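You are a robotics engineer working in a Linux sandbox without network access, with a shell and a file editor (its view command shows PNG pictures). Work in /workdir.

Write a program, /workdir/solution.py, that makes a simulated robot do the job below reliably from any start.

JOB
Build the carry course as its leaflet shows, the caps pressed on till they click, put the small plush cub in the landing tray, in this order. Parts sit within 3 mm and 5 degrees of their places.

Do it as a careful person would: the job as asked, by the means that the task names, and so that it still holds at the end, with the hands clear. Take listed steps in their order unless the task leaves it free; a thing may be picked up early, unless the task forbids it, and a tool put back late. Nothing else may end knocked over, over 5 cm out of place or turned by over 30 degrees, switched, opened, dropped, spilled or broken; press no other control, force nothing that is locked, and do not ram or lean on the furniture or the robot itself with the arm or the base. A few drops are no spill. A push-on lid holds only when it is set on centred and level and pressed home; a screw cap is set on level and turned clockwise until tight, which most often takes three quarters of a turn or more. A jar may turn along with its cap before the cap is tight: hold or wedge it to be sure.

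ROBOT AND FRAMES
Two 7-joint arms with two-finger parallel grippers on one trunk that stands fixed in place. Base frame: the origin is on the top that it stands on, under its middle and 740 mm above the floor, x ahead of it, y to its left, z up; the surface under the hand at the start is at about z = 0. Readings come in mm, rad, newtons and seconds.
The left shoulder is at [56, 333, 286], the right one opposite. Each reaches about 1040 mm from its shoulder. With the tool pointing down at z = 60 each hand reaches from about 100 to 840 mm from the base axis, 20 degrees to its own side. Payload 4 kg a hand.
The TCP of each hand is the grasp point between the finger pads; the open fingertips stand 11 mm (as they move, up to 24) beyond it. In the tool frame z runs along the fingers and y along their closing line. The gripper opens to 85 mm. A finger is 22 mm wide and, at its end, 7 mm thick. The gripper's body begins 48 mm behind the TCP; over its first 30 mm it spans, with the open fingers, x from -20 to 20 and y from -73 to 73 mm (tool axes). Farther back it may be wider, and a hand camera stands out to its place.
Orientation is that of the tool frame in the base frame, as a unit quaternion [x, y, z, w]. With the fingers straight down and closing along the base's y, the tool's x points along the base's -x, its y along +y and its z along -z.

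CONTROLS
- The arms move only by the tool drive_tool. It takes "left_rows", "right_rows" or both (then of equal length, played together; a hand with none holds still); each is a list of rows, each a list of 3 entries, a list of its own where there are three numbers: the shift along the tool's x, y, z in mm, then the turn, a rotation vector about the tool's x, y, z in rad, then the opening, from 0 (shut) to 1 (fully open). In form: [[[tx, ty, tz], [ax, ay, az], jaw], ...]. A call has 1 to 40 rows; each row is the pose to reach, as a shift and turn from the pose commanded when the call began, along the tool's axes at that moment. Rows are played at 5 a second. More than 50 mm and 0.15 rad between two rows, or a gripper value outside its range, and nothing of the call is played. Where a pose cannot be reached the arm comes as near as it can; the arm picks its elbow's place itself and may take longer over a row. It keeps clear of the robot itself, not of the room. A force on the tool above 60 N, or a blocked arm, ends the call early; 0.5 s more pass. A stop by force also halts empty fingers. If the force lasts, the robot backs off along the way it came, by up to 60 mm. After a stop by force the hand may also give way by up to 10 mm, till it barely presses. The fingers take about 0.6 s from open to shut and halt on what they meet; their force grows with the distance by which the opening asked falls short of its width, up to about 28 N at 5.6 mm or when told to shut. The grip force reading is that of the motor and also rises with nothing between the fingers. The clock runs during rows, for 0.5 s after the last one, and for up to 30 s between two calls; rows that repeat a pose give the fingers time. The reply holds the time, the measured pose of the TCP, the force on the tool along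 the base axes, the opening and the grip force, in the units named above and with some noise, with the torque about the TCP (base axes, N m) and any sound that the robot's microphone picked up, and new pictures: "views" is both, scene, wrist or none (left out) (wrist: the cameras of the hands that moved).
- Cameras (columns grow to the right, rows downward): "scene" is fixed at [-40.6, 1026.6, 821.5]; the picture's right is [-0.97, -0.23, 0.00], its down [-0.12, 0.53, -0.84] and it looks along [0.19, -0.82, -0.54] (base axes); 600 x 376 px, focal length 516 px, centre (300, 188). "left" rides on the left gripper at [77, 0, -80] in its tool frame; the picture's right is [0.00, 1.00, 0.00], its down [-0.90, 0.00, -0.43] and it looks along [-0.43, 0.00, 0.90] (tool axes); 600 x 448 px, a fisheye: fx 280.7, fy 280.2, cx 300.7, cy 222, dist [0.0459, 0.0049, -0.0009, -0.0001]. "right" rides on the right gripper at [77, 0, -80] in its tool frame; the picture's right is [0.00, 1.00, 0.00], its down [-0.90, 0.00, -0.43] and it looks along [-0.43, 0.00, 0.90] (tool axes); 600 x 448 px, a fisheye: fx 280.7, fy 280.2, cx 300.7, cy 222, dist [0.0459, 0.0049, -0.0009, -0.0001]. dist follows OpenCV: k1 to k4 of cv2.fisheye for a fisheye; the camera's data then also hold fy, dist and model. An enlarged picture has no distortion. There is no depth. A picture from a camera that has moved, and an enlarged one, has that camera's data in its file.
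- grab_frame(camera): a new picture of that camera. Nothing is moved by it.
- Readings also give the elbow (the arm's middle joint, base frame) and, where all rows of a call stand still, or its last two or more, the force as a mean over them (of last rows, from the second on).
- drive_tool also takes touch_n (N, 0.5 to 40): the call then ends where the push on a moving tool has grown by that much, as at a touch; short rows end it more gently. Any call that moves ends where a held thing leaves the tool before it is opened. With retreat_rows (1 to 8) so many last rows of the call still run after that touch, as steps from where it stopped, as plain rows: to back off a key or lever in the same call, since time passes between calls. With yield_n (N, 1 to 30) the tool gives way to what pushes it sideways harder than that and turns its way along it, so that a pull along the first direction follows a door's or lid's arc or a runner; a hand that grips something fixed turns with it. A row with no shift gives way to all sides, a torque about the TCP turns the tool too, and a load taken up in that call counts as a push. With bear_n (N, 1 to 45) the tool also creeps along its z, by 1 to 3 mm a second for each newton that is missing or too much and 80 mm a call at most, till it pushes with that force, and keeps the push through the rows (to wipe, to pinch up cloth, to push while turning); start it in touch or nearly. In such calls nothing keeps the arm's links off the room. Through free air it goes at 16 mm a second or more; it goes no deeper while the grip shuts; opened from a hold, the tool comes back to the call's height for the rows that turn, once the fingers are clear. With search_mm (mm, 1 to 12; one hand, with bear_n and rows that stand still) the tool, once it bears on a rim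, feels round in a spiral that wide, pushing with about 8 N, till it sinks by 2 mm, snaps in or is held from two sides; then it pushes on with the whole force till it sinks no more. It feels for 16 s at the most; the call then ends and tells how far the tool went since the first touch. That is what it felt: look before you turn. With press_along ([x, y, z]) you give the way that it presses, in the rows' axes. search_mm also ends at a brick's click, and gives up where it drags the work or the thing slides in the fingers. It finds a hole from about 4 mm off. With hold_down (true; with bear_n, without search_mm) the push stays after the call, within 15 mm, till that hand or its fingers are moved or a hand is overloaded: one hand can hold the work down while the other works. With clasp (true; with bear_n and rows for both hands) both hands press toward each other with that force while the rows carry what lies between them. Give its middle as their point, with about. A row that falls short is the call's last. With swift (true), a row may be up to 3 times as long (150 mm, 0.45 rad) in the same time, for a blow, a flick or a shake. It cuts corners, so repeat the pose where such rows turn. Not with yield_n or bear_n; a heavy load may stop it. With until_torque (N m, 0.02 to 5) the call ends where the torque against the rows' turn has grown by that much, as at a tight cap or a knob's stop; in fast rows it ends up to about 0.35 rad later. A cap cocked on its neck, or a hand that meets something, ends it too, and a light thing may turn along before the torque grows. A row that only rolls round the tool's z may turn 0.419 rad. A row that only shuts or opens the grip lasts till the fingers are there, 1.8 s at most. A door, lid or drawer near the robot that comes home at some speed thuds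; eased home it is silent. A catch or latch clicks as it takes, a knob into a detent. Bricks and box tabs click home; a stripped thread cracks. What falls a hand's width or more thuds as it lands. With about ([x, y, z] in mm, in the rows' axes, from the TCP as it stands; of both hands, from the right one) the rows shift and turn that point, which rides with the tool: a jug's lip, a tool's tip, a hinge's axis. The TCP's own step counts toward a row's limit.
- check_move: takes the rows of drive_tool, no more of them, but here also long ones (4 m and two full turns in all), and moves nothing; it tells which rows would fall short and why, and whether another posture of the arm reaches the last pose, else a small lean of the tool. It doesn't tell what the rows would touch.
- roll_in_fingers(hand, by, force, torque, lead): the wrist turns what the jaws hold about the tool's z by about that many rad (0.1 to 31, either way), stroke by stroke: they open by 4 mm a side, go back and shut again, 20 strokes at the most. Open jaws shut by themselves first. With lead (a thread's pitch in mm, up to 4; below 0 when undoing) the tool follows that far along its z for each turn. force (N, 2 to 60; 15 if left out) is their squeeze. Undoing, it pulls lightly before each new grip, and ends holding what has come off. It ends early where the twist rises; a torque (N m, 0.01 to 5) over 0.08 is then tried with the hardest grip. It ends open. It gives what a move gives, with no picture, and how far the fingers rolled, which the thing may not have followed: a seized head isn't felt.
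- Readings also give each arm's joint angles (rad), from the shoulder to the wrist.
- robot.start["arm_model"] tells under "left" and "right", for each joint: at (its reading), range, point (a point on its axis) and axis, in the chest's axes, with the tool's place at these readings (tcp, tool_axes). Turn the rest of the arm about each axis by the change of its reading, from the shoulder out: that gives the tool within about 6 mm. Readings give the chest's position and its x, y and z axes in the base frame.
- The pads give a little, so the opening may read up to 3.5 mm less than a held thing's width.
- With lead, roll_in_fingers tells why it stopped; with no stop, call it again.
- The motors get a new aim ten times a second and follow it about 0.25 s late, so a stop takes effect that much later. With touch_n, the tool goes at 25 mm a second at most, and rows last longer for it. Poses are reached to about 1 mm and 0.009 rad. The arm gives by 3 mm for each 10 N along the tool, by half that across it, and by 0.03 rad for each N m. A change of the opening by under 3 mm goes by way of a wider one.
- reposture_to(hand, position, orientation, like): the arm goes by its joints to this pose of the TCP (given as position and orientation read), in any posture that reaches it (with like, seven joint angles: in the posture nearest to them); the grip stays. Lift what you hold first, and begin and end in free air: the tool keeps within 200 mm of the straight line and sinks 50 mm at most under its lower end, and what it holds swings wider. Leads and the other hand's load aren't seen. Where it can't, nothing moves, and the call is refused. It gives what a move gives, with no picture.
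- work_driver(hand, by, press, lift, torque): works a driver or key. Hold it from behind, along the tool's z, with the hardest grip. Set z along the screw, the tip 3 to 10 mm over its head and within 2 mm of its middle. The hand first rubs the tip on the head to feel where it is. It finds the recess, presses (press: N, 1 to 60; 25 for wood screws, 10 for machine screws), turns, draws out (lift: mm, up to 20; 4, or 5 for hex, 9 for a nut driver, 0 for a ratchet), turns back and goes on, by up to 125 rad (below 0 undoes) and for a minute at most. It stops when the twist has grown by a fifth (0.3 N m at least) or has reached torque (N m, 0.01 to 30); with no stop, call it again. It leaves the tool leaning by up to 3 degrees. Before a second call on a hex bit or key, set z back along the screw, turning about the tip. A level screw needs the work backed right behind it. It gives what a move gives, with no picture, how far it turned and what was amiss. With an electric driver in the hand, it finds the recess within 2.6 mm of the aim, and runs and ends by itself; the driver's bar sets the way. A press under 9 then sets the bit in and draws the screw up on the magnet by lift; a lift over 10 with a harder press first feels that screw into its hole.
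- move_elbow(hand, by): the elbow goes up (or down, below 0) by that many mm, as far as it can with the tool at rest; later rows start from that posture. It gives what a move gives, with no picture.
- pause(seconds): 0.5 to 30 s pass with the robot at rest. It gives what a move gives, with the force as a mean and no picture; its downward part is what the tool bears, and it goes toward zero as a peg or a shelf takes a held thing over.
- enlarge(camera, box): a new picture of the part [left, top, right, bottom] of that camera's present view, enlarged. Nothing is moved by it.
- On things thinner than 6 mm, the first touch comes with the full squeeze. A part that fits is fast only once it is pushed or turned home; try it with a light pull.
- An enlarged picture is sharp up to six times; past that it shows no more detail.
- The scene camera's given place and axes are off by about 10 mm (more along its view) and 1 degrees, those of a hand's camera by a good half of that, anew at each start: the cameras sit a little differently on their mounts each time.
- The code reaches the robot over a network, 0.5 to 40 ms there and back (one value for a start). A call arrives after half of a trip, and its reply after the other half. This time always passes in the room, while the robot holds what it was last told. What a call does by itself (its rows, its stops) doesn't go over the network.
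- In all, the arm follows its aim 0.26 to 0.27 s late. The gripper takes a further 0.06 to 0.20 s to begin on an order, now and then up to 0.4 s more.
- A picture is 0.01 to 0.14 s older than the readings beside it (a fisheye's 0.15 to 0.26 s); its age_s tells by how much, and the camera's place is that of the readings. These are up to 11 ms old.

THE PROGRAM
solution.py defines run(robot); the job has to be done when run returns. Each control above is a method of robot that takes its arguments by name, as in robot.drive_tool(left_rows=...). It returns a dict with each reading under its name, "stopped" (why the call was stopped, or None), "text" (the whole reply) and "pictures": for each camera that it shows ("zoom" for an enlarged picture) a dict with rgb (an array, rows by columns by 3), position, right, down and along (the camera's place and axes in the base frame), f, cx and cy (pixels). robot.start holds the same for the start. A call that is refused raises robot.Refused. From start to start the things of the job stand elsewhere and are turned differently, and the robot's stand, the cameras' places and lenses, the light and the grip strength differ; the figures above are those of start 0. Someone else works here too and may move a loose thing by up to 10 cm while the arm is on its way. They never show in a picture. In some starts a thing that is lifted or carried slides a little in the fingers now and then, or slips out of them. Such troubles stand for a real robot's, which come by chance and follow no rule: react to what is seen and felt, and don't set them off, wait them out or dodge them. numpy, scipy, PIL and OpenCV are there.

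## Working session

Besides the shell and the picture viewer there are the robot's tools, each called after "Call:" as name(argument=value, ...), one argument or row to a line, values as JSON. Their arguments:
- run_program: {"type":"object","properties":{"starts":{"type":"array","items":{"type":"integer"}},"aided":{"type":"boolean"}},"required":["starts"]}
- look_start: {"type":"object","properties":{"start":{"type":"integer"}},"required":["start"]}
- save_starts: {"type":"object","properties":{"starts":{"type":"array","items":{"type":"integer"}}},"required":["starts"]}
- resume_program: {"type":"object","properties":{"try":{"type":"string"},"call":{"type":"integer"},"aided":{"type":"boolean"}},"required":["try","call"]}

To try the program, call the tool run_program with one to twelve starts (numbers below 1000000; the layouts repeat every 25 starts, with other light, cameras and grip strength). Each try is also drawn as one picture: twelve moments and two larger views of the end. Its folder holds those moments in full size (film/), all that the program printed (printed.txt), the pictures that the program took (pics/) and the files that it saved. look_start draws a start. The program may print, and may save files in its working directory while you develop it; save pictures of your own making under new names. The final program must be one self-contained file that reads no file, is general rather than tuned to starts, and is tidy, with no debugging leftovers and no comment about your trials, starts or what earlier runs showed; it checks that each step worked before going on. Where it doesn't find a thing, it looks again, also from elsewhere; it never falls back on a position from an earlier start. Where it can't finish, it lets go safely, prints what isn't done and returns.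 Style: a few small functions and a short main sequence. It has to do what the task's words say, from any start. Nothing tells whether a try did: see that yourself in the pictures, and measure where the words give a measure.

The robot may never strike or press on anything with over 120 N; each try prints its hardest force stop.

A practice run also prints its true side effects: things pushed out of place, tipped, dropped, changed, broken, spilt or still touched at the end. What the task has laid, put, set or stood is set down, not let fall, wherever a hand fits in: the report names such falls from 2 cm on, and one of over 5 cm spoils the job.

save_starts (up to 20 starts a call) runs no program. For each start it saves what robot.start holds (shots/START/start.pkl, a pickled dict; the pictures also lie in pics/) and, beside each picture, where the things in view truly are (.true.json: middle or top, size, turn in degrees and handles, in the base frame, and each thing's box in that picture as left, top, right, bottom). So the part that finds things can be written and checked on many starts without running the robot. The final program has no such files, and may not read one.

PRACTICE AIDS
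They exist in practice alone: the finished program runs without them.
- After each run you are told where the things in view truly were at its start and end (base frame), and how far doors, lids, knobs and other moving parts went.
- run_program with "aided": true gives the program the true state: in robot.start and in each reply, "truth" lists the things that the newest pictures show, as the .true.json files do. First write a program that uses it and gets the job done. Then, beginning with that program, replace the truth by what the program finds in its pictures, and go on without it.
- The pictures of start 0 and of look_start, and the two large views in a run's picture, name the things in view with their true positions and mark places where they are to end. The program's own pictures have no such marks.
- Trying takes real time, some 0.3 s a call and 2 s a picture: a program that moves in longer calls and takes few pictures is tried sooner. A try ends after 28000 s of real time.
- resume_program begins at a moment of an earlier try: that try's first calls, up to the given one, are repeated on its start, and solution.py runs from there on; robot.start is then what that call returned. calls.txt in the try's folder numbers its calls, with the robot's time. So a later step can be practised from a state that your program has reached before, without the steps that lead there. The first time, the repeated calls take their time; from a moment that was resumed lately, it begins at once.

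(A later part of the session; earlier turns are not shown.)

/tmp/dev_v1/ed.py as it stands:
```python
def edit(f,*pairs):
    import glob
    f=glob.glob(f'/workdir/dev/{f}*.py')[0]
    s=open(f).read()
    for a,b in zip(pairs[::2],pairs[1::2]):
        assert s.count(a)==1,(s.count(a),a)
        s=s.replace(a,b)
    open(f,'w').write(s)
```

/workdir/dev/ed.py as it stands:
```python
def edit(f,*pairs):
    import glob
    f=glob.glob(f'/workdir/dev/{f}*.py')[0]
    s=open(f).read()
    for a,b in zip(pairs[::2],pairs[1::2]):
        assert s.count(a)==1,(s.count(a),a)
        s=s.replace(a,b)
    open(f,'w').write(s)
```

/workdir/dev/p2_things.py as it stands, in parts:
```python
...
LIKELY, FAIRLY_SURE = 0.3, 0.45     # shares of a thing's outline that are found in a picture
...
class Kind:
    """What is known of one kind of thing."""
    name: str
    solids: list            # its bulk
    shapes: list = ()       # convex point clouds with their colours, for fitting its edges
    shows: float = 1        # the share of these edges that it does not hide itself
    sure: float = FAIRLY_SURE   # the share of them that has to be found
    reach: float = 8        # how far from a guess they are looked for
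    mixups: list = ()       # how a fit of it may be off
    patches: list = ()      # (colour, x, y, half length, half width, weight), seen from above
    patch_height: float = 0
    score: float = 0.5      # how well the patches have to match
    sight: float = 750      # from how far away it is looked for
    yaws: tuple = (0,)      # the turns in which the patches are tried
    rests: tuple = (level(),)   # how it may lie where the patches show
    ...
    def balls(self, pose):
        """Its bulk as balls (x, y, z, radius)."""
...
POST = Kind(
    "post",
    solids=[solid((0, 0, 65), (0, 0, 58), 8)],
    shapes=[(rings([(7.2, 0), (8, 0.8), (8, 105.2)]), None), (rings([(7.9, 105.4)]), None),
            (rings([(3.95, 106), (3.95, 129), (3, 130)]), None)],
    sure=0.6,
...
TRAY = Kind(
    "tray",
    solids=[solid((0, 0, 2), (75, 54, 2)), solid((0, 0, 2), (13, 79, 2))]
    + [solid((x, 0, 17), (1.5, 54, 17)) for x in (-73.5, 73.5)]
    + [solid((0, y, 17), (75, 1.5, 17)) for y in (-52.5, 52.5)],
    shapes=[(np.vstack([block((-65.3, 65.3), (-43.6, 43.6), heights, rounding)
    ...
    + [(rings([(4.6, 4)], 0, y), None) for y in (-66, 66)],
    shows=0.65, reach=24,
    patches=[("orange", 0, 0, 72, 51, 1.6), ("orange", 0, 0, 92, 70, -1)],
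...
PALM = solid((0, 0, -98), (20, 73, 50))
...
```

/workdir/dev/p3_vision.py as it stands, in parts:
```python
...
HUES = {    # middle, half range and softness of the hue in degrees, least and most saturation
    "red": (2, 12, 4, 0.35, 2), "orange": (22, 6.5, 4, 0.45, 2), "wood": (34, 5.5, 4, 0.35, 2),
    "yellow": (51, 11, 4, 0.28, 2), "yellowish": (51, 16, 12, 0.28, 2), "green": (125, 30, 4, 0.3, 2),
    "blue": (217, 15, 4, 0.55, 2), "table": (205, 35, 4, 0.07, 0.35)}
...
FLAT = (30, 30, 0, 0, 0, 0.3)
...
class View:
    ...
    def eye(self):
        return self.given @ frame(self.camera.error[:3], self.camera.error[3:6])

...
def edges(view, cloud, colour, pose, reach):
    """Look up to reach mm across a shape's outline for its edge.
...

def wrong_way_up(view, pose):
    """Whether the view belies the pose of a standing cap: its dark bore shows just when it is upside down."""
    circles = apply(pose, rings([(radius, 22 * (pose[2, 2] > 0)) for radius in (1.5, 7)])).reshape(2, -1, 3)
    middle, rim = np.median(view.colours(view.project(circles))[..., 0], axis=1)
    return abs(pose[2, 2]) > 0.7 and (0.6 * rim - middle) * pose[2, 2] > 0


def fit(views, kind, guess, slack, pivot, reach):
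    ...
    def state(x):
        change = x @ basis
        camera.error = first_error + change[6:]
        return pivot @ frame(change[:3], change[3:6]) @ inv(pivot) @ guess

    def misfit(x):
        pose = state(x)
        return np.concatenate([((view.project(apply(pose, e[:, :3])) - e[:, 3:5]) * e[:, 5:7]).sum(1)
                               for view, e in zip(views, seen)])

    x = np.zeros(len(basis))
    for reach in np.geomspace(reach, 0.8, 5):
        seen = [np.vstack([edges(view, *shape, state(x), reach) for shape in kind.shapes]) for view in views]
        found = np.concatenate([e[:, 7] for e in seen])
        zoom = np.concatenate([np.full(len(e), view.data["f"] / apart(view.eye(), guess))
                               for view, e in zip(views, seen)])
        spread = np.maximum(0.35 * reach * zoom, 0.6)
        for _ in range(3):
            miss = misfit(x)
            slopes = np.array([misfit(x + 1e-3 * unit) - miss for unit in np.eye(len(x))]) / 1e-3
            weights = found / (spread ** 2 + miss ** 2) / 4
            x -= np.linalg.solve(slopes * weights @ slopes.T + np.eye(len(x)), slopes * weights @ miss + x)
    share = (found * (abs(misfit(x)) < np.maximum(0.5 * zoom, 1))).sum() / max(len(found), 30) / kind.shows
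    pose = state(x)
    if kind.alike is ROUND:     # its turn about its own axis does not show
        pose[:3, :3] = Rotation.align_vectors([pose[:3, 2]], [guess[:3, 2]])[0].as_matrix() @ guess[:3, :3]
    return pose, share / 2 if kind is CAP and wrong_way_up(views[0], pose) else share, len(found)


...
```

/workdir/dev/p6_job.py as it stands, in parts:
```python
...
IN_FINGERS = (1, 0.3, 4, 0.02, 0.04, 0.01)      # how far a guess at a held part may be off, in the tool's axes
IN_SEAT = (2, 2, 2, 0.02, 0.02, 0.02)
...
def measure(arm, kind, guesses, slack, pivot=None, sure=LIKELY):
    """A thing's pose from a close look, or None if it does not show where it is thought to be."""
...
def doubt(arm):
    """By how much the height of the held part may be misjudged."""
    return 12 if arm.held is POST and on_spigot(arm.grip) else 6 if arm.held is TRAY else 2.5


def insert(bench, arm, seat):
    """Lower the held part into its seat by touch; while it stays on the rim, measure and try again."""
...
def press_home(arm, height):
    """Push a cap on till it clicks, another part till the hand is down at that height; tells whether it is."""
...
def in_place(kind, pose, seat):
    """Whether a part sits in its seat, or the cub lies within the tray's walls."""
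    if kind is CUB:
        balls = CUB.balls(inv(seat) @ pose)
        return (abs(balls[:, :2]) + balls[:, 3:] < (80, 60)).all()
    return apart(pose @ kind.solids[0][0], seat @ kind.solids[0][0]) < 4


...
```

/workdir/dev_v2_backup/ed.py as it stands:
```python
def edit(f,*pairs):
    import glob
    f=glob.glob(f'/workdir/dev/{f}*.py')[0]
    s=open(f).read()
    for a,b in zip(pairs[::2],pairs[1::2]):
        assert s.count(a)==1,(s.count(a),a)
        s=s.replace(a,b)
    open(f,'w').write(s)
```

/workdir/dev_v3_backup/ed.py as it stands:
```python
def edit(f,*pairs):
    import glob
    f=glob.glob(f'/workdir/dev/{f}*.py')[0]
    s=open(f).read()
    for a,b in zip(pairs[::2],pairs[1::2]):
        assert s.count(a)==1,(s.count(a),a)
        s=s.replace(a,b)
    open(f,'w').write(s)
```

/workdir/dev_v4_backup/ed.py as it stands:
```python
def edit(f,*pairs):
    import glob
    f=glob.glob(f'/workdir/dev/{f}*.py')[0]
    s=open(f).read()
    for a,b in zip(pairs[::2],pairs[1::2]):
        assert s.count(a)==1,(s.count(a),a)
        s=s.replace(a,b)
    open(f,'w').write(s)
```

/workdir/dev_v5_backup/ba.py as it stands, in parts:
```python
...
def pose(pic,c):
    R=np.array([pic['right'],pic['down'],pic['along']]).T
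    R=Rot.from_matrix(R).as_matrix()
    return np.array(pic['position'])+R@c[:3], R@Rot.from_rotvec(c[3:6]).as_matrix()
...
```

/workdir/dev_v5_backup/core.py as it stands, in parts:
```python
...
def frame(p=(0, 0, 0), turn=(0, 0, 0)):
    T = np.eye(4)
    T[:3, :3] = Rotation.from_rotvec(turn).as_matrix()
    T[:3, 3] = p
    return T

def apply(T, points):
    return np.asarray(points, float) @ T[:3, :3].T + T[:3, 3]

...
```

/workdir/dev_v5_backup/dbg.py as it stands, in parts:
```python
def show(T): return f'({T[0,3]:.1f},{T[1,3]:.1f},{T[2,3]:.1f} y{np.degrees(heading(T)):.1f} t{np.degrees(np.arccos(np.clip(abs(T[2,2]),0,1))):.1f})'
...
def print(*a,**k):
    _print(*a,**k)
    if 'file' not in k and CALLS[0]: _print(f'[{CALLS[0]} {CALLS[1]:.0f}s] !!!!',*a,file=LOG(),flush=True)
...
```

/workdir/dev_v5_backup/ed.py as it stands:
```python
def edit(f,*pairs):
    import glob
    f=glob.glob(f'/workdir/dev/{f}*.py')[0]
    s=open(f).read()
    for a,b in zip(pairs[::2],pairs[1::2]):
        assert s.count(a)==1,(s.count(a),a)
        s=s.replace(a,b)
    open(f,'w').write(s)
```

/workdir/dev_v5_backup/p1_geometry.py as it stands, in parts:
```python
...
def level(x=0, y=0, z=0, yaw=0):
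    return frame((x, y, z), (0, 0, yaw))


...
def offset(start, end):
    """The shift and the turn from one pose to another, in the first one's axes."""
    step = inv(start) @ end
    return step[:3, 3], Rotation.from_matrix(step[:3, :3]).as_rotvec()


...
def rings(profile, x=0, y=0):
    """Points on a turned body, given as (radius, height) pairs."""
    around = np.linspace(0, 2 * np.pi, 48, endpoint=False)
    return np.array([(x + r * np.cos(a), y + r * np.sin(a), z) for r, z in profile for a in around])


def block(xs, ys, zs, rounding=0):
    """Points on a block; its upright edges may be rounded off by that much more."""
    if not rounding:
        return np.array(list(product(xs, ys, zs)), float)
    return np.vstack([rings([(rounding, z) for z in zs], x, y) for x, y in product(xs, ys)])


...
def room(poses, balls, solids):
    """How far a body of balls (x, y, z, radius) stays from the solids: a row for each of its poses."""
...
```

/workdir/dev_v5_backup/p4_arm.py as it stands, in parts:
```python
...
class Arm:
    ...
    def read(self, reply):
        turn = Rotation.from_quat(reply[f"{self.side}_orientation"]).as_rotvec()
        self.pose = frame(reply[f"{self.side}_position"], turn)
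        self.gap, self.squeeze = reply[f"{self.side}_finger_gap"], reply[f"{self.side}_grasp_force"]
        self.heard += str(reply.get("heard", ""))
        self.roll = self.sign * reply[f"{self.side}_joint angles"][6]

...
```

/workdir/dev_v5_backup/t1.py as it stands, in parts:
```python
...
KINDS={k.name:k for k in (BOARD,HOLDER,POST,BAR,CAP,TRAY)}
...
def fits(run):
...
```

View /workdir/v/a.png

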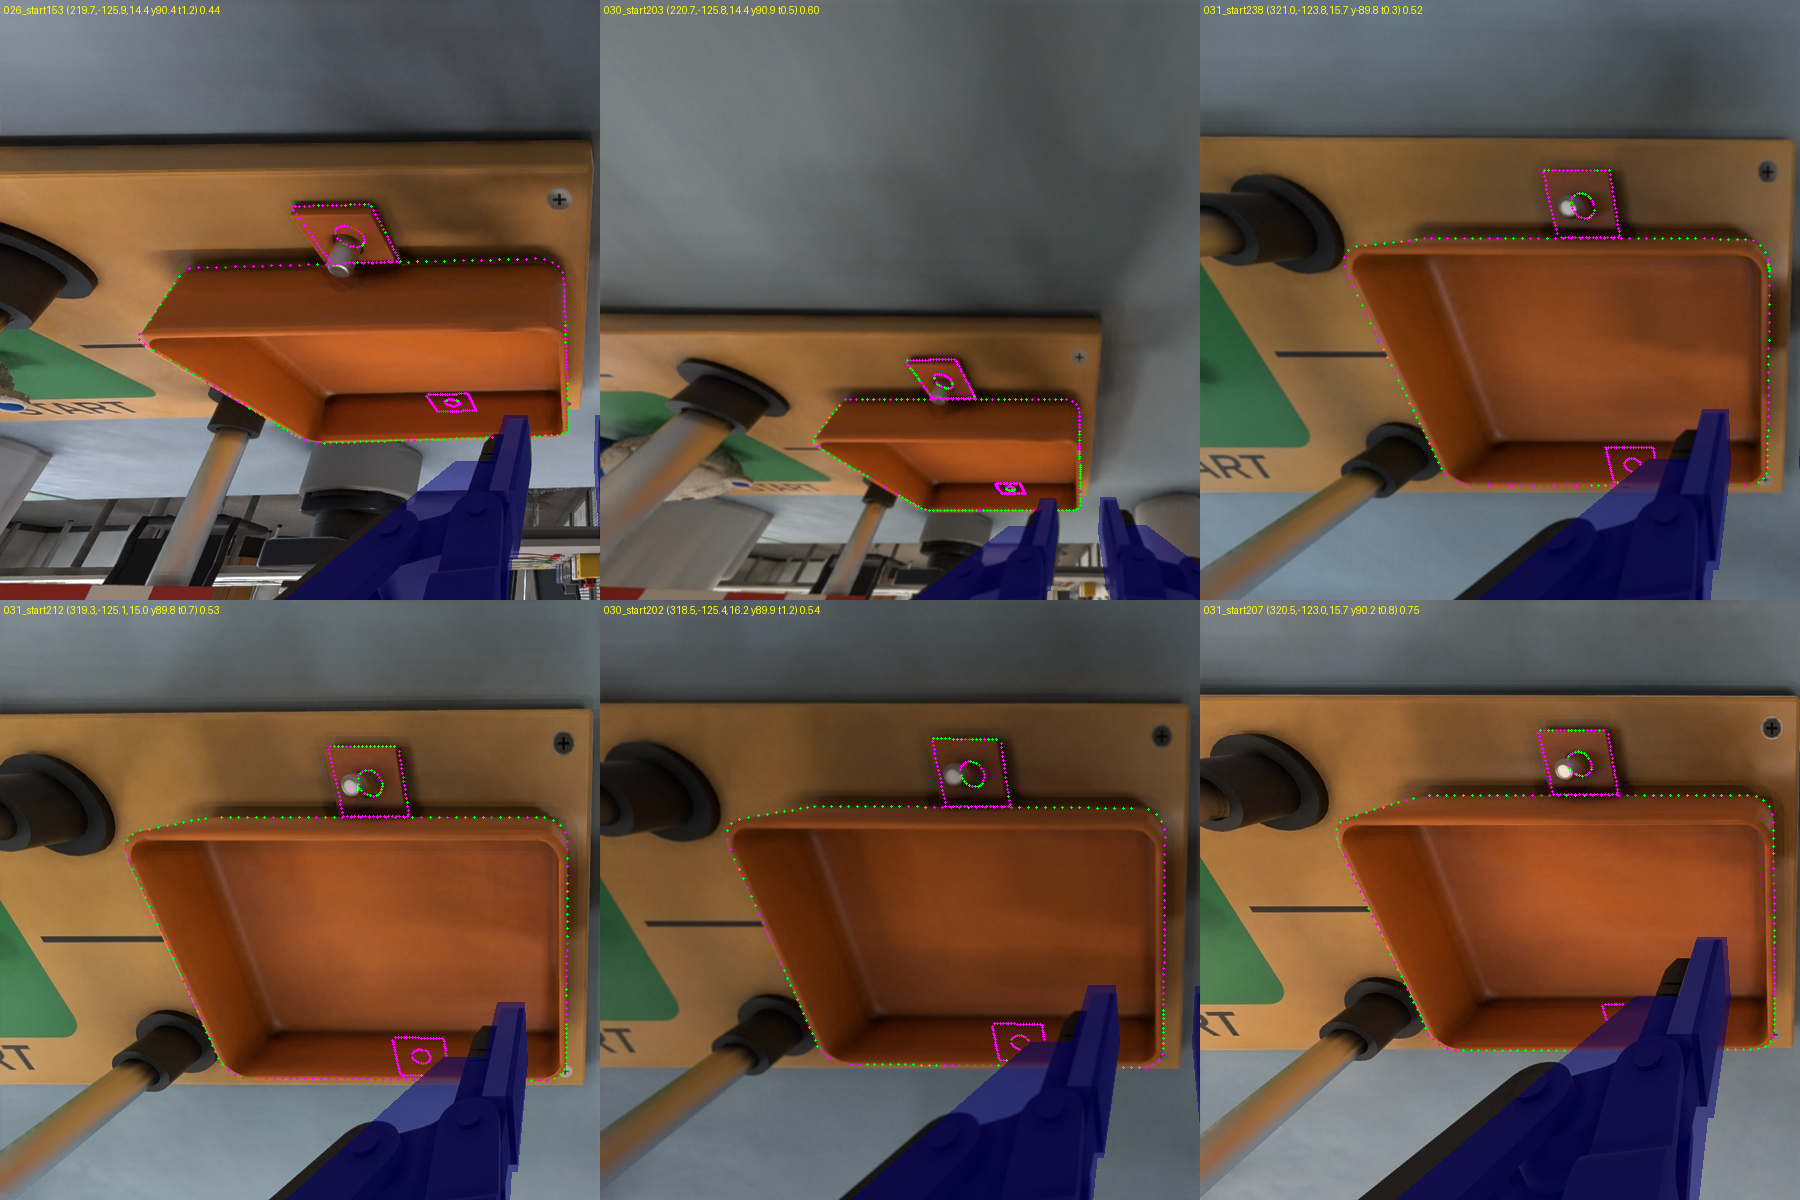

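```bash
cd /workdir; cat > /tmp/e4.py <<'EOF'
import sys
sys.path.insert(0,'dev')
from ed import edit
edit('p2_','''    shows: float = 1        # the share of these edges that it does not hide itself
''','''    body: tuple = (0, 0, 0)     # half length, half width and height of a block in it that may hide them
''','''    shows=0.65, reach=24,''','''    body=(73, 52, 32), reach=24,''')
edit('p3_','''def wrong_way_up(''','''def open_edges(view, kind, pose, reach):
    """The same for all of a thing's shapes, without the points that its own body hides."""
    rows = np.vstack([edges(view, *shape, pose, reach) for shape in kind.shapes])
    rays = np.linspace(rows[:, :3], apply(inv(pose), view.eye()[:3, 3]), 60)
    return rows[~(abs(rays) < kind.body).all(2).any(0)]


def wrong_way_up(''','''[np.vstack([edges(view, *shape, state(x), reach) for shape in kind.shapes]) for view in views]''','''[open_edges(view, kind, state(x), reach) for view in views]''',
''' / max(len(found), 30) / kind.shows''',''' / max(len(found), 30)''')
EOF
python3 /tmp/e4.py
cat > dev/t31.py <<'EOF'
exec(open('dev/t1.py').read())
best_fit=_best
def shapes(L=65.3,W=43.6,H=33.8,lug='orange',body='orange',LL=78.5,lw=13):
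    return [(np.vstack([block((-L, L), (-W, W), heights, rounding) for heights, rounding in (((0,), 6), ((4, H), 10))]), body)]+[(block((-lw, lw), (54 * s, LL * s), (4,)), lug) for s in (-1, 1)]+ [(rings([(4.6, 4)], 0, y), None) for y in (-66, 66)]
HUES['o2']=(18,10,10,0.45,2); HUES['o3']=(16,10,12,0.45,2); HUES['o4']=(18,8,6,0.45,2)
data=[]
for run in ('030','031'):
    for e in fits(run):
        if e['kind']!='tray': continue
        sl=tuple(e['slack'])
        typ='hand' if sl==IN_FINGERS else 'seat' if sl==IN_SEAT else 'confirm' if sl==FLAT and len(e['pics'])==1 else None
        if typ: data.append((typ,e,e['views']()))
def test(name,**k):
    TRAY.shapes=shapes(**k); out={}
    for typ,e,vs in data:
        if typ not in sys.argv[1]: continue
        p,s=best_fit(vs,TRAY,[e['out'][0] if typ=='hand' else e['guesses'][0]],e['slack'],e['pivot'],8)
        bad=e['run']=='031_start228' and e['call']>290
        if bad: out.setdefault('bad',[]).append(s)
        else: out.setdefault(typ,[]).append((s,*(p-e['guesses'][0])[:3,3],np.degrees(np.arccos(min(1,p[2,2])))))
    print(name,k,*[f"\n    {t} share min/10/50 {np.percentile(np.array(v)[:,0],[0,10,50])} mean {np.mean(v,0)[1:]} sd {np.std(v,0)[1:]}" for t,v in out.items() if t!='bad'],'bad',np.round(out.get('bad',[]),2),flush=True)
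for k in eval(sys.argv[2]): test('',**k)
EOF
python3 dev/t31.py seat "[{},dict(lug=None),dict(lug='o2',body='o2'),dict(lug='o3',body='o3'),dict(lug='o4',body='o4'),dict(lug=None,L=65),dict(lug=None,L=64.6),dict(lug=None,L=65,W=43),dict(lug=None,L=65,W=44),dict(lug=None,L=65,H=33),dict(lug=None,L=65,LL=78),dict(lug=None,L=65,LL=79),dict(lug=None,L=65,lw=12.5)]"
```

```text
 {} 
    seat share min/10/50 [0.36 0.45 0.51] mean [-0.1   0.02 -0.2   0.8 ] sd [0.4  0.42 0.6  0.35] bad [0.32]
 {'lug': None} 
    seat share min/10/50 [0.51 0.53 0.62] mean [-0.11  0.15  0.23  1.11] sd [0.4  0.36 0.43 0.43] bad [0.42]
 {'lug': 'o2', 'body': 'o2'} 
    seat share min/10/50 [0.39 0.42 0.46] mean [-0.12  0.18 -0.35  0.81] sd [0.4  0.33 0.51 0.41] bad [0.32]
 {'lug': 'o3', 'body': 'o3'} 
    seat share min/10/50 [0.39 0.41 0.44] mean [-0.12  0.2  -0.44  0.72] sd [0.39 0.36 0.5  0.38] bad [0.35]
 {'lug': 'o4', 'body': 'o4'} 
    seat share min/10/50 [0.5  0.52 0.56] mean [-0.13  0.32 -0.89  0.61] sd [0.4  0.42 0.79 0.36] bad [0.37]
 {'lug': None, 'L': 65} 
    seat share min/10/50 [0.52 0.54 0.59] mean [-0.02 -0.03  0.5   1.03] sd [0.42 0.34 0.43 0.36] bad [0.47]
 {'lug': None, 'L': 64.6} 
    seat share min/10/50 [0.44 0.49 0.55] mean [ 0.03 -0.25  0.73  0.98] sd [0.41 0.36 0.48 0.32] bad [0.46]
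 {'lug': None, 'L': 65, 'W': 43} 
    seat share min/10/50 [0.41 0.43 0.53] mean [ 0.06 -0.08  0.59  1.05] sd [0.39 0.32 0.42 0.37] bad [0.44]
 {'lug': None, 'L': 65, 'W': 44} 
    seat share min/10/50 [0.52 0.56 0.63] mean [-0.17 -0.11  0.51  1.19] sd [0.39 0.39 0.67 0.3 ] bad [0.47]
 {'lug': None, 'L': 65, 'H': 33} 
    seat share min/10/50 [0.51 0.54 0.62] mean [-0.05 -0.02  1.01  0.78] sd [0.39 0.35 0.44 0.34] bad [0.42]
 {'lug': None, 'L': 65, 'LL': 78} 
    seat share min/10/50 [0.5  0.53 0.61] mean [ 0.27 -0.18  0.84  1.2 ] sd [0.38 0.37 0.55 0.39] bad [0.45]
 {'lug': None, 'L': 65, 'LL': 79} 
    seat share min/10/50 [0.46 0.47 0.56] mean [-0.27  0.11  0.12  0.82] sd [0.47 0.36 0.38 0.28] bad [0.42]
 {'lug': None, 'L': 65, 'lw': 12.5} 
    seat share min/10/50 [0.48 0.49 0.59] mean [-0.05 -0.08  0.27  0.89] sd [0.44 0.35 0.39 0.46] bad [0.42]
```

```bash
cd /workdir; cat > dev/t32.py <<'EOF'
exec(open('dev/t1.py').read())
fit=_fit
P=dict(L=75.3,W=53.6,r=10,H=33.8,b=1.0,z0=4,inset=4,LL=78.5,lw=13,lz=4,hr=4.6,lo=0.0)
def shapes(L,W,r,H,b,z0,inset,LL,lw,lz,hr,lo):
    return [(np.vstack([block((r-L, L-r), (r-W, W-r), h, max(q,.1)) for h, q in (((0,), r-inset), ((z0,), r-lo),((H-b,), r),((H,),r-b))]), BODY)]+[(block((-lw, lw), (54 * s, LL * s), (lz,)), LUG) for s in (-1, 1)]+ [(rings([(hr, lz)], 0, y), None) for y in (-66, 66)]
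HUES['o4']=(18,8,6,0.45,2)
BODY,LUG=eval(sys.argv[1])
data=[]
for run in ('030','031'):
    for e in fits(run):
        if e['kind']!='tray' or e['run']=='031_start228': continue
        sl=tuple(e['slack'])
        typ='hand' if sl==IN_FINGERS else 'seat' if sl==IN_SEAT else 'confirm' if sl==FLAT and len(e['pics'])==1 else None
        if typ: data.append([typ,e,e['views'](),e['guesses'][0] if typ=='seat' else e['out'][0]])
data=data[::3]; print(len(data),[d[0][0] for d in data])
def score(P):
    TRAY.shapes=shapes(**P); s=[]
    for typ,e,vs,g in data:
        s.append(fit(vs,TRAY,g,(1,1,.3,.003,.003,.01) if typ!='hand' else (2,2,2,.03,.03,.02),None,2.5)[1])
    return np.mean(s)
best=score(P); print(best,flush=True)
for step in (1,.5,.25):
    for k in P:
        for sgn in (1,-1):
            moved=False
            while True:
                Q={**P,k:P[k]+sgn*step*(2 if k in('r','z0','inset') else .6)}; s=score(Q)
                if s<=best+.001: break
                P,best,moved=Q,s,True
            if moved: break
    print(step,round(best,3),{k:round(v,2) for k,v in P.items()},flush=True)
EOF
(timeout 550 python3 dev/t32.py "('orange',None)" > /tmp/a1.txt 2>&1 &  timeout 550 python3 dev/t32.py "(None,None)" > /tmp/a2.txt 2>&1; wait); cat /tmp/a1.txt /tmp/a2.txt
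```

```text
32 ['c', 's', 'h', 'c', 'c', 's', 'h', 'c', 'c', 's', 'h', 'c', 'c', 's', 'h', 'c', 'c', 's', 'c', 's', 'h', 'c', 'h', 'c', 'c', 's', 'h', 'c', 'c', 's', 'h', 'c']
0.6910863879918178
1 0.753 {'L': 75.3, 'W': 54.2, 'r': 10, 'H': 32.6, 'b': 0.4, 'z0': 4, 'inset': 2, 'LL': 79.1, 'lw': 13, 'lz': 4.6, 'hr': 4.6, 'lo': 0.0}
0.5 0.762 {'L': 75.3, 'W': 54.2, 'r': 10, 'H': 32.6, 'b': 0.4, 'z0': 5.0, 'inset': 2, 'LL': 78.8, 'lw': 13, 'lz': 4.9, 'hr': 4.6, 'lo': 0.0}
0.25 0.764 {'L': 75.3, 'W': 54.2, 'r': 10, 'H': 32.6, 'b': 0.4, 'z0': 5.0, 'inset': 2.5, 'LL': 78.8, 'lw': 13, 'lz': 4.9, 'hr': 4.6, 'lo': 0.0}
32 ['c', 's', 'h', 'c', 'c', 's', 'h', 'c', 'c', 's', 'h', 'c', 'c', 's', 'h', 'c', 'c', 's', 'c', 's', 'h', 'c', 'h', 'c', 'c', 's', 'h', 'c', 'c', 's', 'h', 'c']
0.7470035628119551
1 0.815 {'L': 75.3, 'W': 54.2, 'r': 10, 'H': 32.6, 'b': 1.0, 'z0': 4, 'inset': 2, 'LL': 79.1, 'lw': 13, 'lz': 4.6, 'hr': 4.6, 'lo': 0.0}
0.5 0.826 {'L': 75.3, 'W': 54.2, 'r': 10, 'H': 32.6, 'b': 1.0, 'z0': 5.0, 'inset': 2, 'LL': 78.8, 'lw': 13, 'lz': 4.6, 'hr': 4.6, 'lo': 0.0}
0.25 0.827 {'L': 75.3, 'W': 54.2, 'r': 10, 'H': 32.6, 'b': 0.85, 'z0': 5.0, 'inset': 2, 'LL': 78.8, 'lw': 13, 'lz': 4.6, 'hr': 4.6, 'lo': 0.0}
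```

```bash
cd /workdir; python3 - <<'EOF'
s=open('dev/t31.py').read()
a=s.index('def shapes'); b=s.index("HUES['o2']")
s=s[:a]+'''def shapes(L=65.3,W=44.2,H=32.5,lug=None,body='orange',LL=78.8,lw=13,lz=4.7):
    return [(np.vstack([block((-L, L), (-W, W), heights, rounding) for heights, rounding in (((0,), 7.8), ((5, H), 10))]), body)]+[(block((-lw, lw), (54 * s, LL * s), (lz,)), lug) for s in (-1, 1)]+ [(rings([(4.6, lz)], 0, y), None) for y in (-66, 66)]
'''+s[b:]
s=s.replace("[e['out'][0] if typ=='hand' else e['guesses'][0]]","e['guesses'][:1]+([e['guesses'][0]@m for m in PERCH] if typ=='seat' else [])").replace("data=[]","data=[]\nPERCH=[frame((0,0,10),(r,0,0)) for r in (-.14,.14)]+[level(z=18)]")
s=s.replace("if bad: out.setdefault('bad',[]).append(s)","if bad: out.setdefault('bad',[]).append(s); print('bad',typ,show(p))")
open('dev/t31.py','w').write(s)
EOF
(python3 dev/t31.py seat,hand,confirm "[{},dict(body=None)]" > /tmp/a1.txt & python3 dev/t31.py seat,hand,confirm "[dict(body='o4'),dict(W=43.6,H=33.8,lz=4,LL=78.5,lug='orange')]" > /tmp/a2.txt; wait); cat /tmp/a1.txt /tmp/a2.txt
```

```text
bad hand (220.8,-123.7,44.7 y89.0 t3.9)
bad seat (219.6,-121.5,26.5 y92.2 t7.1)
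 {} 
    confirm share min/10/50 [0.52 0.69 0.81] mean [-0.12  0.64  0.    0.09] sd [0.56 0.99 0.   0.31] 
    hand share min/10/50 [0.66 0.75 0.8 ] mean [-0.15  0.14 -0.31  0.48] sd [0.94 0.34 0.92 0.37] 
    seat share min/10/50 [0.62 0.65 0.7 ] mean [-0.52  0.18  0.38  0.46] sd [0.41 0.38 0.52 0.21] bad [0.36 0.72]
bad hand (220.8,-123.8,44.8 y89.0 t3.8)
bad seat (220.1,-122.0,26.7 y92.3 t7.2)
 {'body': None} 
    confirm share min/10/50 [0.62 0.77 0.87] mean [-0.11  0.64  0.    0.09] sd [0.62 0.99 0.   0.31] 
    hand share min/10/50 [0.66 0.77 0.87] mean [-0.15  0.12 -0.27  0.5 ] sd [0.9  0.3  0.92 0.32] 
    seat share min/10/50 [0.69 0.72 0.8 ] mean [-0.54  0.43 -0.42  0.65] sd [0.44 0.47 0.95 0.21] bad [0.48 0.82]
bad hand (220.9,-123.8,44.8 y89.0 t3.9)
bad seat (220.1,-121.9,26.7 y92.3 t7.2)
 {'body': 'o4'} 
    confirm share min/10/50 [0.55 0.72 0.81] mean [-0.09  0.65  0.    0.09] sd [0.62 1.   0.   0.31] 
    hand share min/10/50 [0.68 0.75 0.82] mean [-0.16  0.14 -0.31  0.48] sd [0.95 0.34 0.91 0.35] 
    seat share min/10/50 [0.64 0.69 0.75] mean [-0.5   0.27 -0.05  0.66] sd [0.44 0.47 0.61 0.24] bad [0.37 0.79]
bad hand (221.9,-123.8,44.5 y89.0 t4.9)
bad seat (219.2,-121.9,24.5 y91.3 t6.2)
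 {'W': 43.6, 'H': 33.8, 'lz': 4, 'LL': 78.5, 'lug': 'orange'} 
    confirm share min/10/50 [0.36 0.48 0.57] mean [-0.07  0.82  0.    0.09] sd [0.76 1.07 0.   0.31] 
    hand share min/10/50 [0.46 0.53 0.58] mean [ 0.24 -0.06 -0.96  1.02] sd [0.93 0.34 1.   0.53] 
    seat share min/10/50 [0.39 0.45 0.51] mean [-0.03  0.01 -0.22  0.9 ] sd [0.43 0.44 0.62 0.3 ] bad [0.41 0.52]
```

```bash
cd /workdir; cat > /tmp/e5.py <<'EOF'
import sys
sys.path.insert(0,'dev')
from ed import edit
edit('p2_','''    shapes=[(np.vstack([block((-65.3, 65.3), (-43.6, 43.6), heights, rounding)
                        for heights, rounding in (((0,), 6), ((4, 33.8), 10))]), "orange")]
    + [(block((-13, 13), (54 * s, 78.5 * s), (4,)), "orange") for s in (-1, 1)]
    + [(rings([(4.6, 4)], 0, y), None) for y in (-66, 66)],
    body=(73, 52, 32), reach=24,''','''    shapes=[(np.vstack([block((-65.3, 65.3), (-44.2, 44.2), heights, rounding)
                        for heights, rounding in (((0,), 7.8), ((5, 32.5), 10))]), "orange")]
    + [(block((-13, 13), (54 * s, 78.8 * s), (4.7,)), None) for s in (-1, 1)]
    + [(rings([(4.6, 4.7)], 0, y), None) for y in (-66, 66)],
    body=(73, 52, 31), reach=24,''')
edit('p5_','''        if room([inv(grip)], kind.balls(level()), [PALM]).min() > 2:
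            found += [(grip, opening, 3 * rank + 1.5 * narrow + aside) for narrow, opening in enumerate(kind.openings)]
''','''        edge_on = 10 * max(tilt, 0) * (kind is TRAY)        # for the camera
        if room([inv(grip)], kind.balls(level()), [PALM]).min() > 2:
            found += [(grip, opening, 3 * rank + 1.5 * narrow + aside + edge_on)
                      for narrow, opening in enumerate(kind.openings)]
''')
edit('p6_','''        if arm.pose[2, 3] < pose[2, 3] + kind.depth - 4 and press_home(arm, pose[2, 3]):''',
'''        if arm.pose[2, 3] < pose[2, 3] + kind.depth - doubt(arm) - 1.5 and press_home(arm, pose[2, 3]):''',
'''    sure = POST.sure if kind is POST else LIKELY        # an empty socket looks a little like a post
    found = measure(arm, kind, [seat], IN_SEAT, sure=sure)
''','''    perched = [seat @ frame((0, 0, kind.depth * rise), (roll, 0, 0)) for rise, roll in PERCHES]
    found = measure(arm, kind, [seat, *perched], IN_SEAT, sure=kind.sure)
''','''NUDGES =''','''PERCHES = ((0.55, -0.14), (0.55, 0.14), (1, 0))     # how a part may rest on top of its seat: rise and roll
NUDGES =''')
EOF
python3 /tmp/e5.py
cat > dev/t33.py <<'EOF'
exec(open('dev/t1.py').read())
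best_fit=_best
S={}
for run in sys.argv[1:]:
  for d in sorted(glob.glob(f'runs/{run}*/fits.pkl')):
    for e in fits(d.split('/')[1]):
        if e['run']!=d.split('/')[1] or 'guesses' not in e: continue
        kind=KINDS[e['kind']]
        if e['run']=='031_start228' and e['call'] in (286,293):
            p,s=best_fit(e['views'](),kind,e['guesses'],e['slack'],e['pivot'],8); print('hand',e['call'],show(p),s)
        if tuple(e['slack'])!=IN_SEAT: continue
        seat=e['guesses'][0]
        p,s=best_fit(e['views'](),kind,[seat]+[seat @ frame((0, 0, kind.depth * rise), (roll, 0, 0)) for rise, roll in PERCHES],IN_SEAT,None,8)
        S.setdefault(kind.name,[]).append(s)
        if s<kind.sure+.08 or not in_place(kind,p,seat): print(e['run'],e['call'],kind.name,show(p),round(s,2),in_place(kind,p,seat))
for k,v in S.items(): print(k,len(v),np.percentile(v,[0,5,50]))
EOF
(python3 dev/t33.py 030 026 022 > /tmp/a1.txt 2>&1 & python3 dev/t33.py 031 023 028 > /tmp/a2.txt 2>&1; wait); cat /tmp/a1.txt /tmp/a2.txt; python3 dev/t4.py 3 9 0 2>&1 | grep -E "start|tray"
```

```text
030_start213 233 cap (378.5,0.0,133.0 y-30.0 t0.0) 0.0 True
post 52 [0.7  0.73 0.81]
crossbar 25 [0.91 0.92 0.94]
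cap 50 [0.   0.91 1.  ]
tray 24 [0.63 0.66 0.69]
hand 286 (221.2,-124.4,76.7 y90.8 t0.7) 0.6730769230769231
hand 293 (220.8,-123.7,44.7 y89.0 t3.9) 0.3564356435643564
031_start228 304 tray (219.6,-121.5,26.5 y92.2 t7.1) 0.73 False
post 43 [0.7  0.74 0.8 ]
crossbar 21 [0.93 0.94 0.95]
cap 29 [0.79 0.8  0.99]
tray 20 [0.6  0.62 0.71]
start 3
   tray r0 10.0 (325.1,-314.8,34.8 y-68.0 t12.0) o26 h129 | l0 5.9 (325.1,-314.8,34.8 y112.0 t12.0) o26 h129 0s
start 9
   tray r0 8.5 (324.1,-435.7,34.8 y-107.0 t12.0) o26 h129 | l0 8.9 (325.0,-433.0,35.4 y73.0 t24.0) o26 h127 0s
start 0
   tray r0 4.5 (356.2,-389.6,33.0 y-85.0 t0.0) o26 h127 | l0 6.4 (209.5,-399.5,34.8 y95.0 t12.0) o26 h129 0s
```

```bash
cd /workdir; cat > dev/t34.py <<'EOF'
exec(open('dev/t1.py').read())
best_fit=_best
F=fits('031_start228'); e=[e for e in F if e['call']==293][0]; vs=e['views']()
for g in e['guesses'][::7]:
    p,s=best_fit(vs,TRAY,[g],e['slack'],e['pivot'],8); print(show(g),show(p),round(s,2))
p,s=best_fit(vs,TRAY,e['guesses'],(10,10,10,.2,.2,.2),e['pivot'],8); print('loose',show(p),s, offset(e['pivot'],p@inv(e['guesses'][0])@e['pivot']))
S={}
for run in ('030','031','026','023'):
    for e in fits(run):
        if tuple(e['slack'])==IN_FINGERS and e['kind'] in('post','crossbar'): S.setdefault(e['kind'],[]).append(e['out'][1])
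for k,v in S.items(): print(k,len(v),np.sort(v)[:8])
EOF
python3 dev/t34.py
```

```text
(221.3,-124.1,46.2 y90.0 t0.1) (220.8,-123.7,44.7 y89.0 t3.9) 0.36
(216.5,-124.2,46.9 y90.0 t11.3) (216.2,-124.3,45.1 y89.9 t11.0) 0.11
(226.1,-124.1,46.5 y89.9 t11.6) (225.4,-124.7,46.3 y91.7 t12.0) 0.37
(211.9,-124.3,48.4 y90.0 t22.8) (212.8,-124.0,49.3 y89.8 t23.8) 0.1
(230.8,-124.0,47.8 y89.9 t23.0) (228.8,-124.1,45.1 y90.3 t20.8) 0.08
loose (222.0,-122.6,47.6 y90.9 t6.6) 0.7128712871287128 (array([-1.31, -1.43, -0.51]), array([-0.01,  0.11, -0.01]))
post 69 [0.82 0.82 0.82 0.83 0.83 0.84 0.84 0.85]
crossbar 32 [0.71 0.79 0.8  0.81 0.84 0.87 0.88 0.88]
```

```bash
cd /workdir; python3 - <<'EOF'
import sys
sys.path.insert(0,'dev')
from ed import edit
edit('p6_','''(0, -0.2, 0.2, -0.4, 0.4)''','''(0, -0.1, 0.1, -0.2, 0.2, -0.3, 0.3, -0.4, 0.4)''')
EOF
for r in 212 238 205 211; do echo "== $r"; grep -E '!!!!|thud|gripped|located (cap|tray)|chosen|shove|left the tool' runs/031_start$r/log.txt | awk '/!!!!/ && !s {s=1; print p2; print p1} {if (s) print; p2=p1; p1=$0}' | cut -c1-175 | head -${N:-19}; done
```

```text
== 212
[116 169s] chosen left 0.57 (400.0,321.5,100.0 y150.2 t0.0) (261.8,-0.5,112.0 y120.0 t0.0) 38
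[127 185s] gripped (399.8,320.9,100.1 y150.3 t0.3) 16.1 19.7 0.32
[128 187s] !!!! the post is not in the fingers; trying again
[129 188s]    drive right {} [289.6, -480.0, 350.3] F [0.3, -0.7, 0.0] gap 85.2 row 1 (left hand): the held thing left the tool; the commanded pose i 
[165 252s] chosen left 22.16 (275.4,401.6,26.6 y-60.0 t44.0) (271.0,15.6,112.6 y60.0 t46.0) 38
[166 252s] chosen left 21.49 (299.7,408.1,26.6 y-90.0 t44.0) (271.0,15.6,112.6 y60.0 t46.0) 38
[167 252s] chosen left 16.88 (481.1,300.3,45.6 y166.5 t4.7) (299.7,394.5,30.5 y-90.0 t0.0) 38
[178 272s] gripped (478.9,299.7,45.5 y166.4 t4.5) 16.0 19.9 0.77
[202 310s] chosen left 20.67 (300.1,408.1,26.9 y-90.0 t44.2) (271.0,15.6,112.6 y60.0 t46.0) 38
[214 328s] gripped (300.2,409.9,27.4 y-90.0 t44.2) 15.7 19.8 0.35
[246 390s] chosen right 8.41 (210.6,340.3,30.8 y-63.3 t12.0) (316.6,0.2,151.8 y-179.9 t12.0) 38
[259 407s] gripped (211.6,340.3,30.8 y-63.5 t11.8) 22.2 19.6 0.48
[286 449s] located cap (439.4,153.3,0.8 y0.0 t0.6) 0.94 (439.5,153.4,0.0 y-0.0 t0.0) 0.91
[287 449s] chosen left 11.7 (439.5,153.4,32.0 y180.0 t0.0) (377.8,-0.5,165.0 y120.0 t0.0) 37
[298 467s] gripped (439.4,153.1,31.4 y-180.0 t0.2) 20.7 19.9 0.16
[299 469s] !!!! the cap is not in the fingers; trying again
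[300 470s]    drive right {} [290.2, -480.1, 349.9] F [-0.2, -0.3, -0.6] gap 85.0 row 1 (left hand): the held thing left the tool; the commanded pose i 
[321 498s] located cap (483.8,125.0,24.1 y-3.2 t25.9) 0.89 (490.3,138.6,13.0 y-141.1 t78.0) 0.57
[326 511s] chosen left 13.16 (479.8,132.6,35.6 y119.9 t9.2) (306.1,310.7,29.6 y-120.0 t35.0) 27
== 238
[194 270s] located cap (424.6,204.3,1.7 y-0.0 t0.7) 0.93 (424.5,204.4,0.0 y-0.0 t0.0) 0.9
[195 270s] chosen left 22.58 (421.7,203.6,33.8 y-165.0 t12.0) (374.9,1.1,166.8 y165.0 t12.0) 27
[206 285s] !!!! the cap is no longer where it was; trying again
[221 304s] located cap (451.6,134.0,-0.1 y0.0 t0.3) 0.99 (451.6,134.1,0.0 y-0.0 t0.0) 0.99
[222 304s] chosen left 12.42 (445.9,134.1,34.4 y180.0 t24.0) (372.0,0.3,167.4 y-180.0 t24.0) 37
[233 318s] gripped (444.9,134.7,34.3 y-180.0 t24.0) 20.2 31.8 -0.52
[234 321s] !!!! the cap is not in the fingers; trying again
[235 321s]    drive right {} [289.8, -479.7, 349.9] F [-0.7, -0.4, -0.3] gap 85.2 row 1 (left hand): the held thing left the tool; the commanded pose i 
[254 345s] located cap (424.4,197.7,1.2 y-0.0 t1.1) 0.95 (424.2,197.8,0.0 y-0.0 t0.0) 0.94
[259 358s] chosen right 17.77 (418.5,197.8,34.4 y180.0 t24.0) (372.6,0.4,167.4 y-179.9 t24.0) 27
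[271 372s] gripped (418.6,199.1,35.6 y179.8 t24.1) 19.9 31.5 -0.93
[272 375s]    drive right {} [406.6, 198.0, 89.8] F [0.6, 0.3, -0.3] gap 0.0 row 8 (right hand): the held thing left the tool; the commanded pose  
[272 375s] !!!! the cap is not in the fingers; trying again
[291 405s] located cap (423.1,198.0,1.8 y-0.0 t0.7) 0.93 (423.0,198.1,0.0 y-0.0 t0.0) 0.9
[292 405s] chosen left 25.25 (420.1,198.1,33.8 y180.0 t12.0) (374.8,0.3,166.8 y-180.0 t12.0) 27
[303 420s] gripped (419.6,197.8,33.7 y-179.9 t11.9) 20.9 31.9 0.31
[328 451s] located cap (205.5,327.6,1.0 y0.0 t0.6) 0.95 (205.0,328.0,0.0 y-0.0 t0.0) 0.96
[329 451s] chosen left 12.43 (210.7,328.0,34.4 y180.0 t24.0) (267.4,0.3,167.4 y-180.0 t24.0) 37
[342 468s] gripped (209.8,326.9,35.2 y-180.0 t24.0) 20.8 31.7 0.58
== 205
[330 510s] gripped (330.5,-404.0,33.3 y-81.0 t0.2) 3.0 30.2 0.88
[333 514s]    drive right {} [344.3, -328.2, 100.0] F [-0.7, 0.8, 0.5] gap 0.1 row 8 (right hand): the held thing left the tool; the commanded pose  
[333 514s] !!!! the tray is not in the fingers; trying again
[364 559s] located tray (262.2,-392.9,0.9 y2.5 t0.9) 0.64 (262.6,-412.4,0.0 y2.5 t0.0) 0.21
[369 570s] chosen right 4.52 (335.2,-389.6,35.0 y-87.5 t0.9) (320.0,-199.3,49.0 y180.0 t0.0) 26
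[380 583s] gripped (334.7,-389.7,35.7 y-88.4 t0.6) 2.7 30.4 0.55
[402 614s] chosen left 10.16 (322.3,114.1,56.0 y-84.0 t0.0) (320.3,-113.0,60.0 y89.8 t0.0) 85
[411 632s] gripped (319.6,114.3,56.8 y-84.0 t0.3) 11.9 10.5 0.37
[422 652s] !!!! The course is built and the cub lies in the tray.
== 211
[128 181s] gripped (399.7,322.6,99.6 y90.1 t0.2) 15.9 29.0 -0.09
[154 216s] chosen left 7.85 (324.7,306.7,29.0 y96.5 t0.0) (319.6,0.4,150.0 y179.9 t0.0) 38
[162 228s] !!!! the fingers met something on their way to the crossbar; trying again
[177 251s] shove 3.18 (352.1,398.3,27.6 y-120.0 t0.0) (334.6,368.0,27.6 y-120.0 t0.0) False
[201 290s] chosen left 8.11 (315.9,350.4,29.0 y108.1 t0.0) (319.6,0.4,150.0 y179.9 t0.0) 38
[212 304s] gripped (315.5,349.7,28.7 y108.0 t0.1) 22.1 28.8 -0.08
[237 337s] located cap (398.1,220.3,2.8 y-0.0 t0.8) 0.83 (398.1,220.2,0.0 y-0.0 t0.0) 0.71
[237 337s] shove -4.8 (371.1,220.2,41.4 y180.0 t0.0) (426.1,220.2,41.4 y180.0 t0.0) False
[261 380s] located cap (407.4,220.6,10.1 y-2.2 t89.8) 0.86 (407.5,220.5,10.5 y-1.4 t90.0) 0.81
[261 380s] shove -2.56 (388.5,213.1,41.8 y180.0 t17.2) (423.5,213.1,41.8 y180.0 t17.2) False
[289 435s] located cap (433.7,220.2,13.8 y4.2 t78.1) 0.98 (433.7,220.2,13.0 y4.2 t78.0) 0.99
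[290 435s] chosen left 23.61 (300.0,314.5,25.2 y89.9 t49.0) (308.3,365.2,29.5 y-150.1 t35.0) 27
[299 458s] chosen left 23.49 (304.8,308.8,29.1 y-120.1 t35.0) (300.0,314.4,25.6 y89.9 t49.0) 27
[300 458s] chosen left 23.13 (447.2,221.0,28.5 y4.2 t12.0) (301.2,302.6,28.5 y59.9 t12.0) 27
[312 474s] gripped (446.8,220.7,29.1 y4.6 t12.1) 20.7 29.0 -0.14
[334 512s] located cap (465.8,-28.1,1.0 y-0.0 t1.0) 0.98 (465.8,-28.4,0.0 y-0.0 t0.0) 0.98
[339 525s] chosen right 11.76 (466.5,-31.2,33.8 y-75.0 t12.0) (375.7,-0.1,166.8 y-164.9 t12.0) 37
[350 539s] gripped (467.3,-31.1,33.9 y-75.1 t11.9) 20.8 28.9 -0.25
[377 578s] located cap (294.4,291.6,13.8 y59.2 t78.6) 1.0 (294.2,291.9,13.0 y58.1 t78.0) 1.0
```

```bash
cd /workdir; cat dev/t6.py; cat dev/x13.py; cat dev/t21.py
```

```text
import sys; sys.path.insert(0,'dev')
exec(open('dev/t4.py').read().split("if __name__")[0])
def note(*a): pass
Arm.can_follow=lambda s,p: True
def call(b,a):
    lo=next(l for l in LOOKOUTS if l[0]==a.side); a.pose=a.aim=downward(*lo[1:3],HIGH,lo[3]); a.roll=a.roll_at(a.aim)
Bench.call=call
def attempt(b,th,seat,depth=0):
    if depth>6: return 'LOOP'
    p=next_move(b,th,seat); w='turn'
    if not p: p=detour(b,th,seat); w='detour'
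    if p:
        a,g,o,e=p
        if apart(e,a.board@seat)<1: return 'direct '+a.side[0]+show(th.pose@g).split(' t')[1]
        s=f"{w} {a.side[0]} t{show(th.pose@g).split(' t')[1][:-3]}/{show(e@g).split(' t')[1][:-3]} {e[0,3]:.0f},{e[1,3]:.0f} > "
        if w=='turn': e=level(*e[:2,3]) if e[2,2]>.5 else level(*e[:2,3],0,np.arctan2(e[1,2],e[0,2]))@tipped(0,13,102)
        th.pose=e
        return s+attempt(b,th,seat,depth+1)
    W=[w for w in shoves(b,th) if w[0]<np.inf]
    if not W: return 'NONE'
    c,_,f,l,d=min(W,key=lambda w:w[0]); mv=(l-f)[:3,3]*(0.5 if d else 0.9)
    th.pose=level(*mv)@th.pose
    return f'{"drag" if d else "push"} {mv[0]:.0f},{mv[1]:.0f} t{show(f).split("t")[1][:-1]} > '+attempt(b,th,seat,depth+1)
rng=np.random.default_rng(int(sys.argv[1])); res=[]; kind=KINDS[sys.argv[4]]
while len(res)<int(sys.argv[2]):
    n=int(rng.integers(20)); b=setup(n); bx=b.things[0].pose[0,3]
    for k,seat in STEPS[:{POST:1,BAR:2,CAP:4}[kind]]:
        th=b.waiting(k)[0]; th.pose=b.things[0].pose@seat; th.seated=True
    seat=STEPS[{POST:1,BAR:2,CAP:4}[kind]][1]; b.things.remove(b.waiting(kind)[0])
    sp=level(bx+rng.uniform(95,190),rng.uniform(-100,250),0,rng.choice([1.57,-1.57])+rng.normal()*.25) if sys.argv[3]=="lane" else level(bx+rng.uniform(-85,85),rng.uniform(-60,60),0,rng.uniform(0,6.28)) if sys.argv[3]=="bar" else level(bx+rng.uniform(-170,160),rng.uniform(-150,330),0,rng.uniform(0,6.28))
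    sp[2,3]=b.floor(sp); r={POST:[0],CAP:[1,2,10,10],BAR:[1]}[kind]; r=r[rng.integers(len(r))]
    th=Thing(kind,sp@kind.rests[r]); sol=b.solids()
    if room([np.eye(4)],kind.balls(raised(th.pose,3.5 if r==1 else 1)),sol).min()<-0.1: continue
    b.things.append(th); t=time.time(); out=attempt(b,th,seat)
    res.append(out); print(n,f'r{r} {sp[0,3]-bx+320:.0f},{sp[1,3]:.0f},{sp[2,3]:.0f},{np.degrees(heading(sp)):.0f}: {out} {time.time()-t:.0f}s',flush=True)
DROPS={'cub':4}
PICK=[0,1,2,5,6]
_rng=[];_done={}
_travel=Arm.travel
_install=install
def install(bench,kind,seat):
    _done['now']=DROPS.get(kind.name,0); DROPS[kind.name]=0
    try: _install(bench,kind,seat)
    except Trouble as t: print('FAILED',t)
def travel(self,end,solids):
    if not (self.held and _done.get('now')): return _travel(self,end,solids)
    _done['now']-=1
    if not _rng: _rng.append(np.random.default_rng(int(self.robot.start['pictures']['left']['rgb'].sum())))
    route=next(self.routes(self.aim,end,self.roll,self.balls(),solids))
    k=int(_rng[0].integers(0,len(route)-1)); rows=self.rows((route+[route[-1]]*6)[:k+5])
    for row in rows[self.side+'_rows'][k:k+2]: row[2]=min((self.gap+(50 if self.held is CUB else 14))/85,1)
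    rep=self.robot.drive_tool(**rows); self.read(rep); self.aim=self.pose
    note('DROPPED',self.held.name,route[k]@inv(self.grip),rep.get('heard'))
    self.drive([self.aim]*2)
    return _travel(self,end,solids)
Arm.travel=travel
STEPS=[STEPS[i] for i in PICK]
_place=place; _once=[]
def place(bench,arm,seat):
    if arm.held is BAR and not _once:
        _once.append(1); lift(arm)
        rng=np.random.default_rng(int(arm.robot.start['pictures']['left']['rgb'].sum()))
        for _ in range(60):
            spot=arm.board@level(rng.uniform(-60,40),rng.uniform(-150,-70),16+52,rng.uniform(0,6.28))@frame(turn=(1.4,0,0))
            try:
                if room([spot@arm.grip],arm.balls(),bench.solids()).min()<3 or abs(arm.roll_at(spot@arm.grip))>2.5: continue
                arm.travel(spot@arm.grip,bench.solids()); break
            except Trouble: pass
        arm.opening=60; rep=arm.robot.drive_tool(**arm.rows([arm.aim]*3)); note('DROPPED crossbar on edge',spot); arm.held=None
        arm.move(raised(arm.aim,120)); raise Trouble('dropped')
    return _place(bench,arm,seat)
exec(open('dev/t5.py').read())
def scores(v,floor):
    plan=v.plan(floor+CUB.patch_height); maps={c:likeness(plan,c) for c in('white','blue')}
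    s=np.array([sum(cv2.filter2D(maps[c],-1,t,borderType=cv2.BORDER_CONSTANT) for c,t in stencil(CUB.patches,y).items()) for y in CUB.yaws])
    k,i,j=np.unravel_index(s.argmax(),s.shape); return PLAN[i,j],round(np.degrees(CUB.yaws[k])),round(float(s.max()),2)
for r,ns in (('54',(930,936)),('56',(1251,1255)),('57',(1340,1347)),('59',(960,969,976,980)),('60',(675,))):
    for n in ns:
        v=wide('025_start'+r,n); print(r,n,v.eye()[:3,3],[scores(v,f) for f in (0,16,40)])
```

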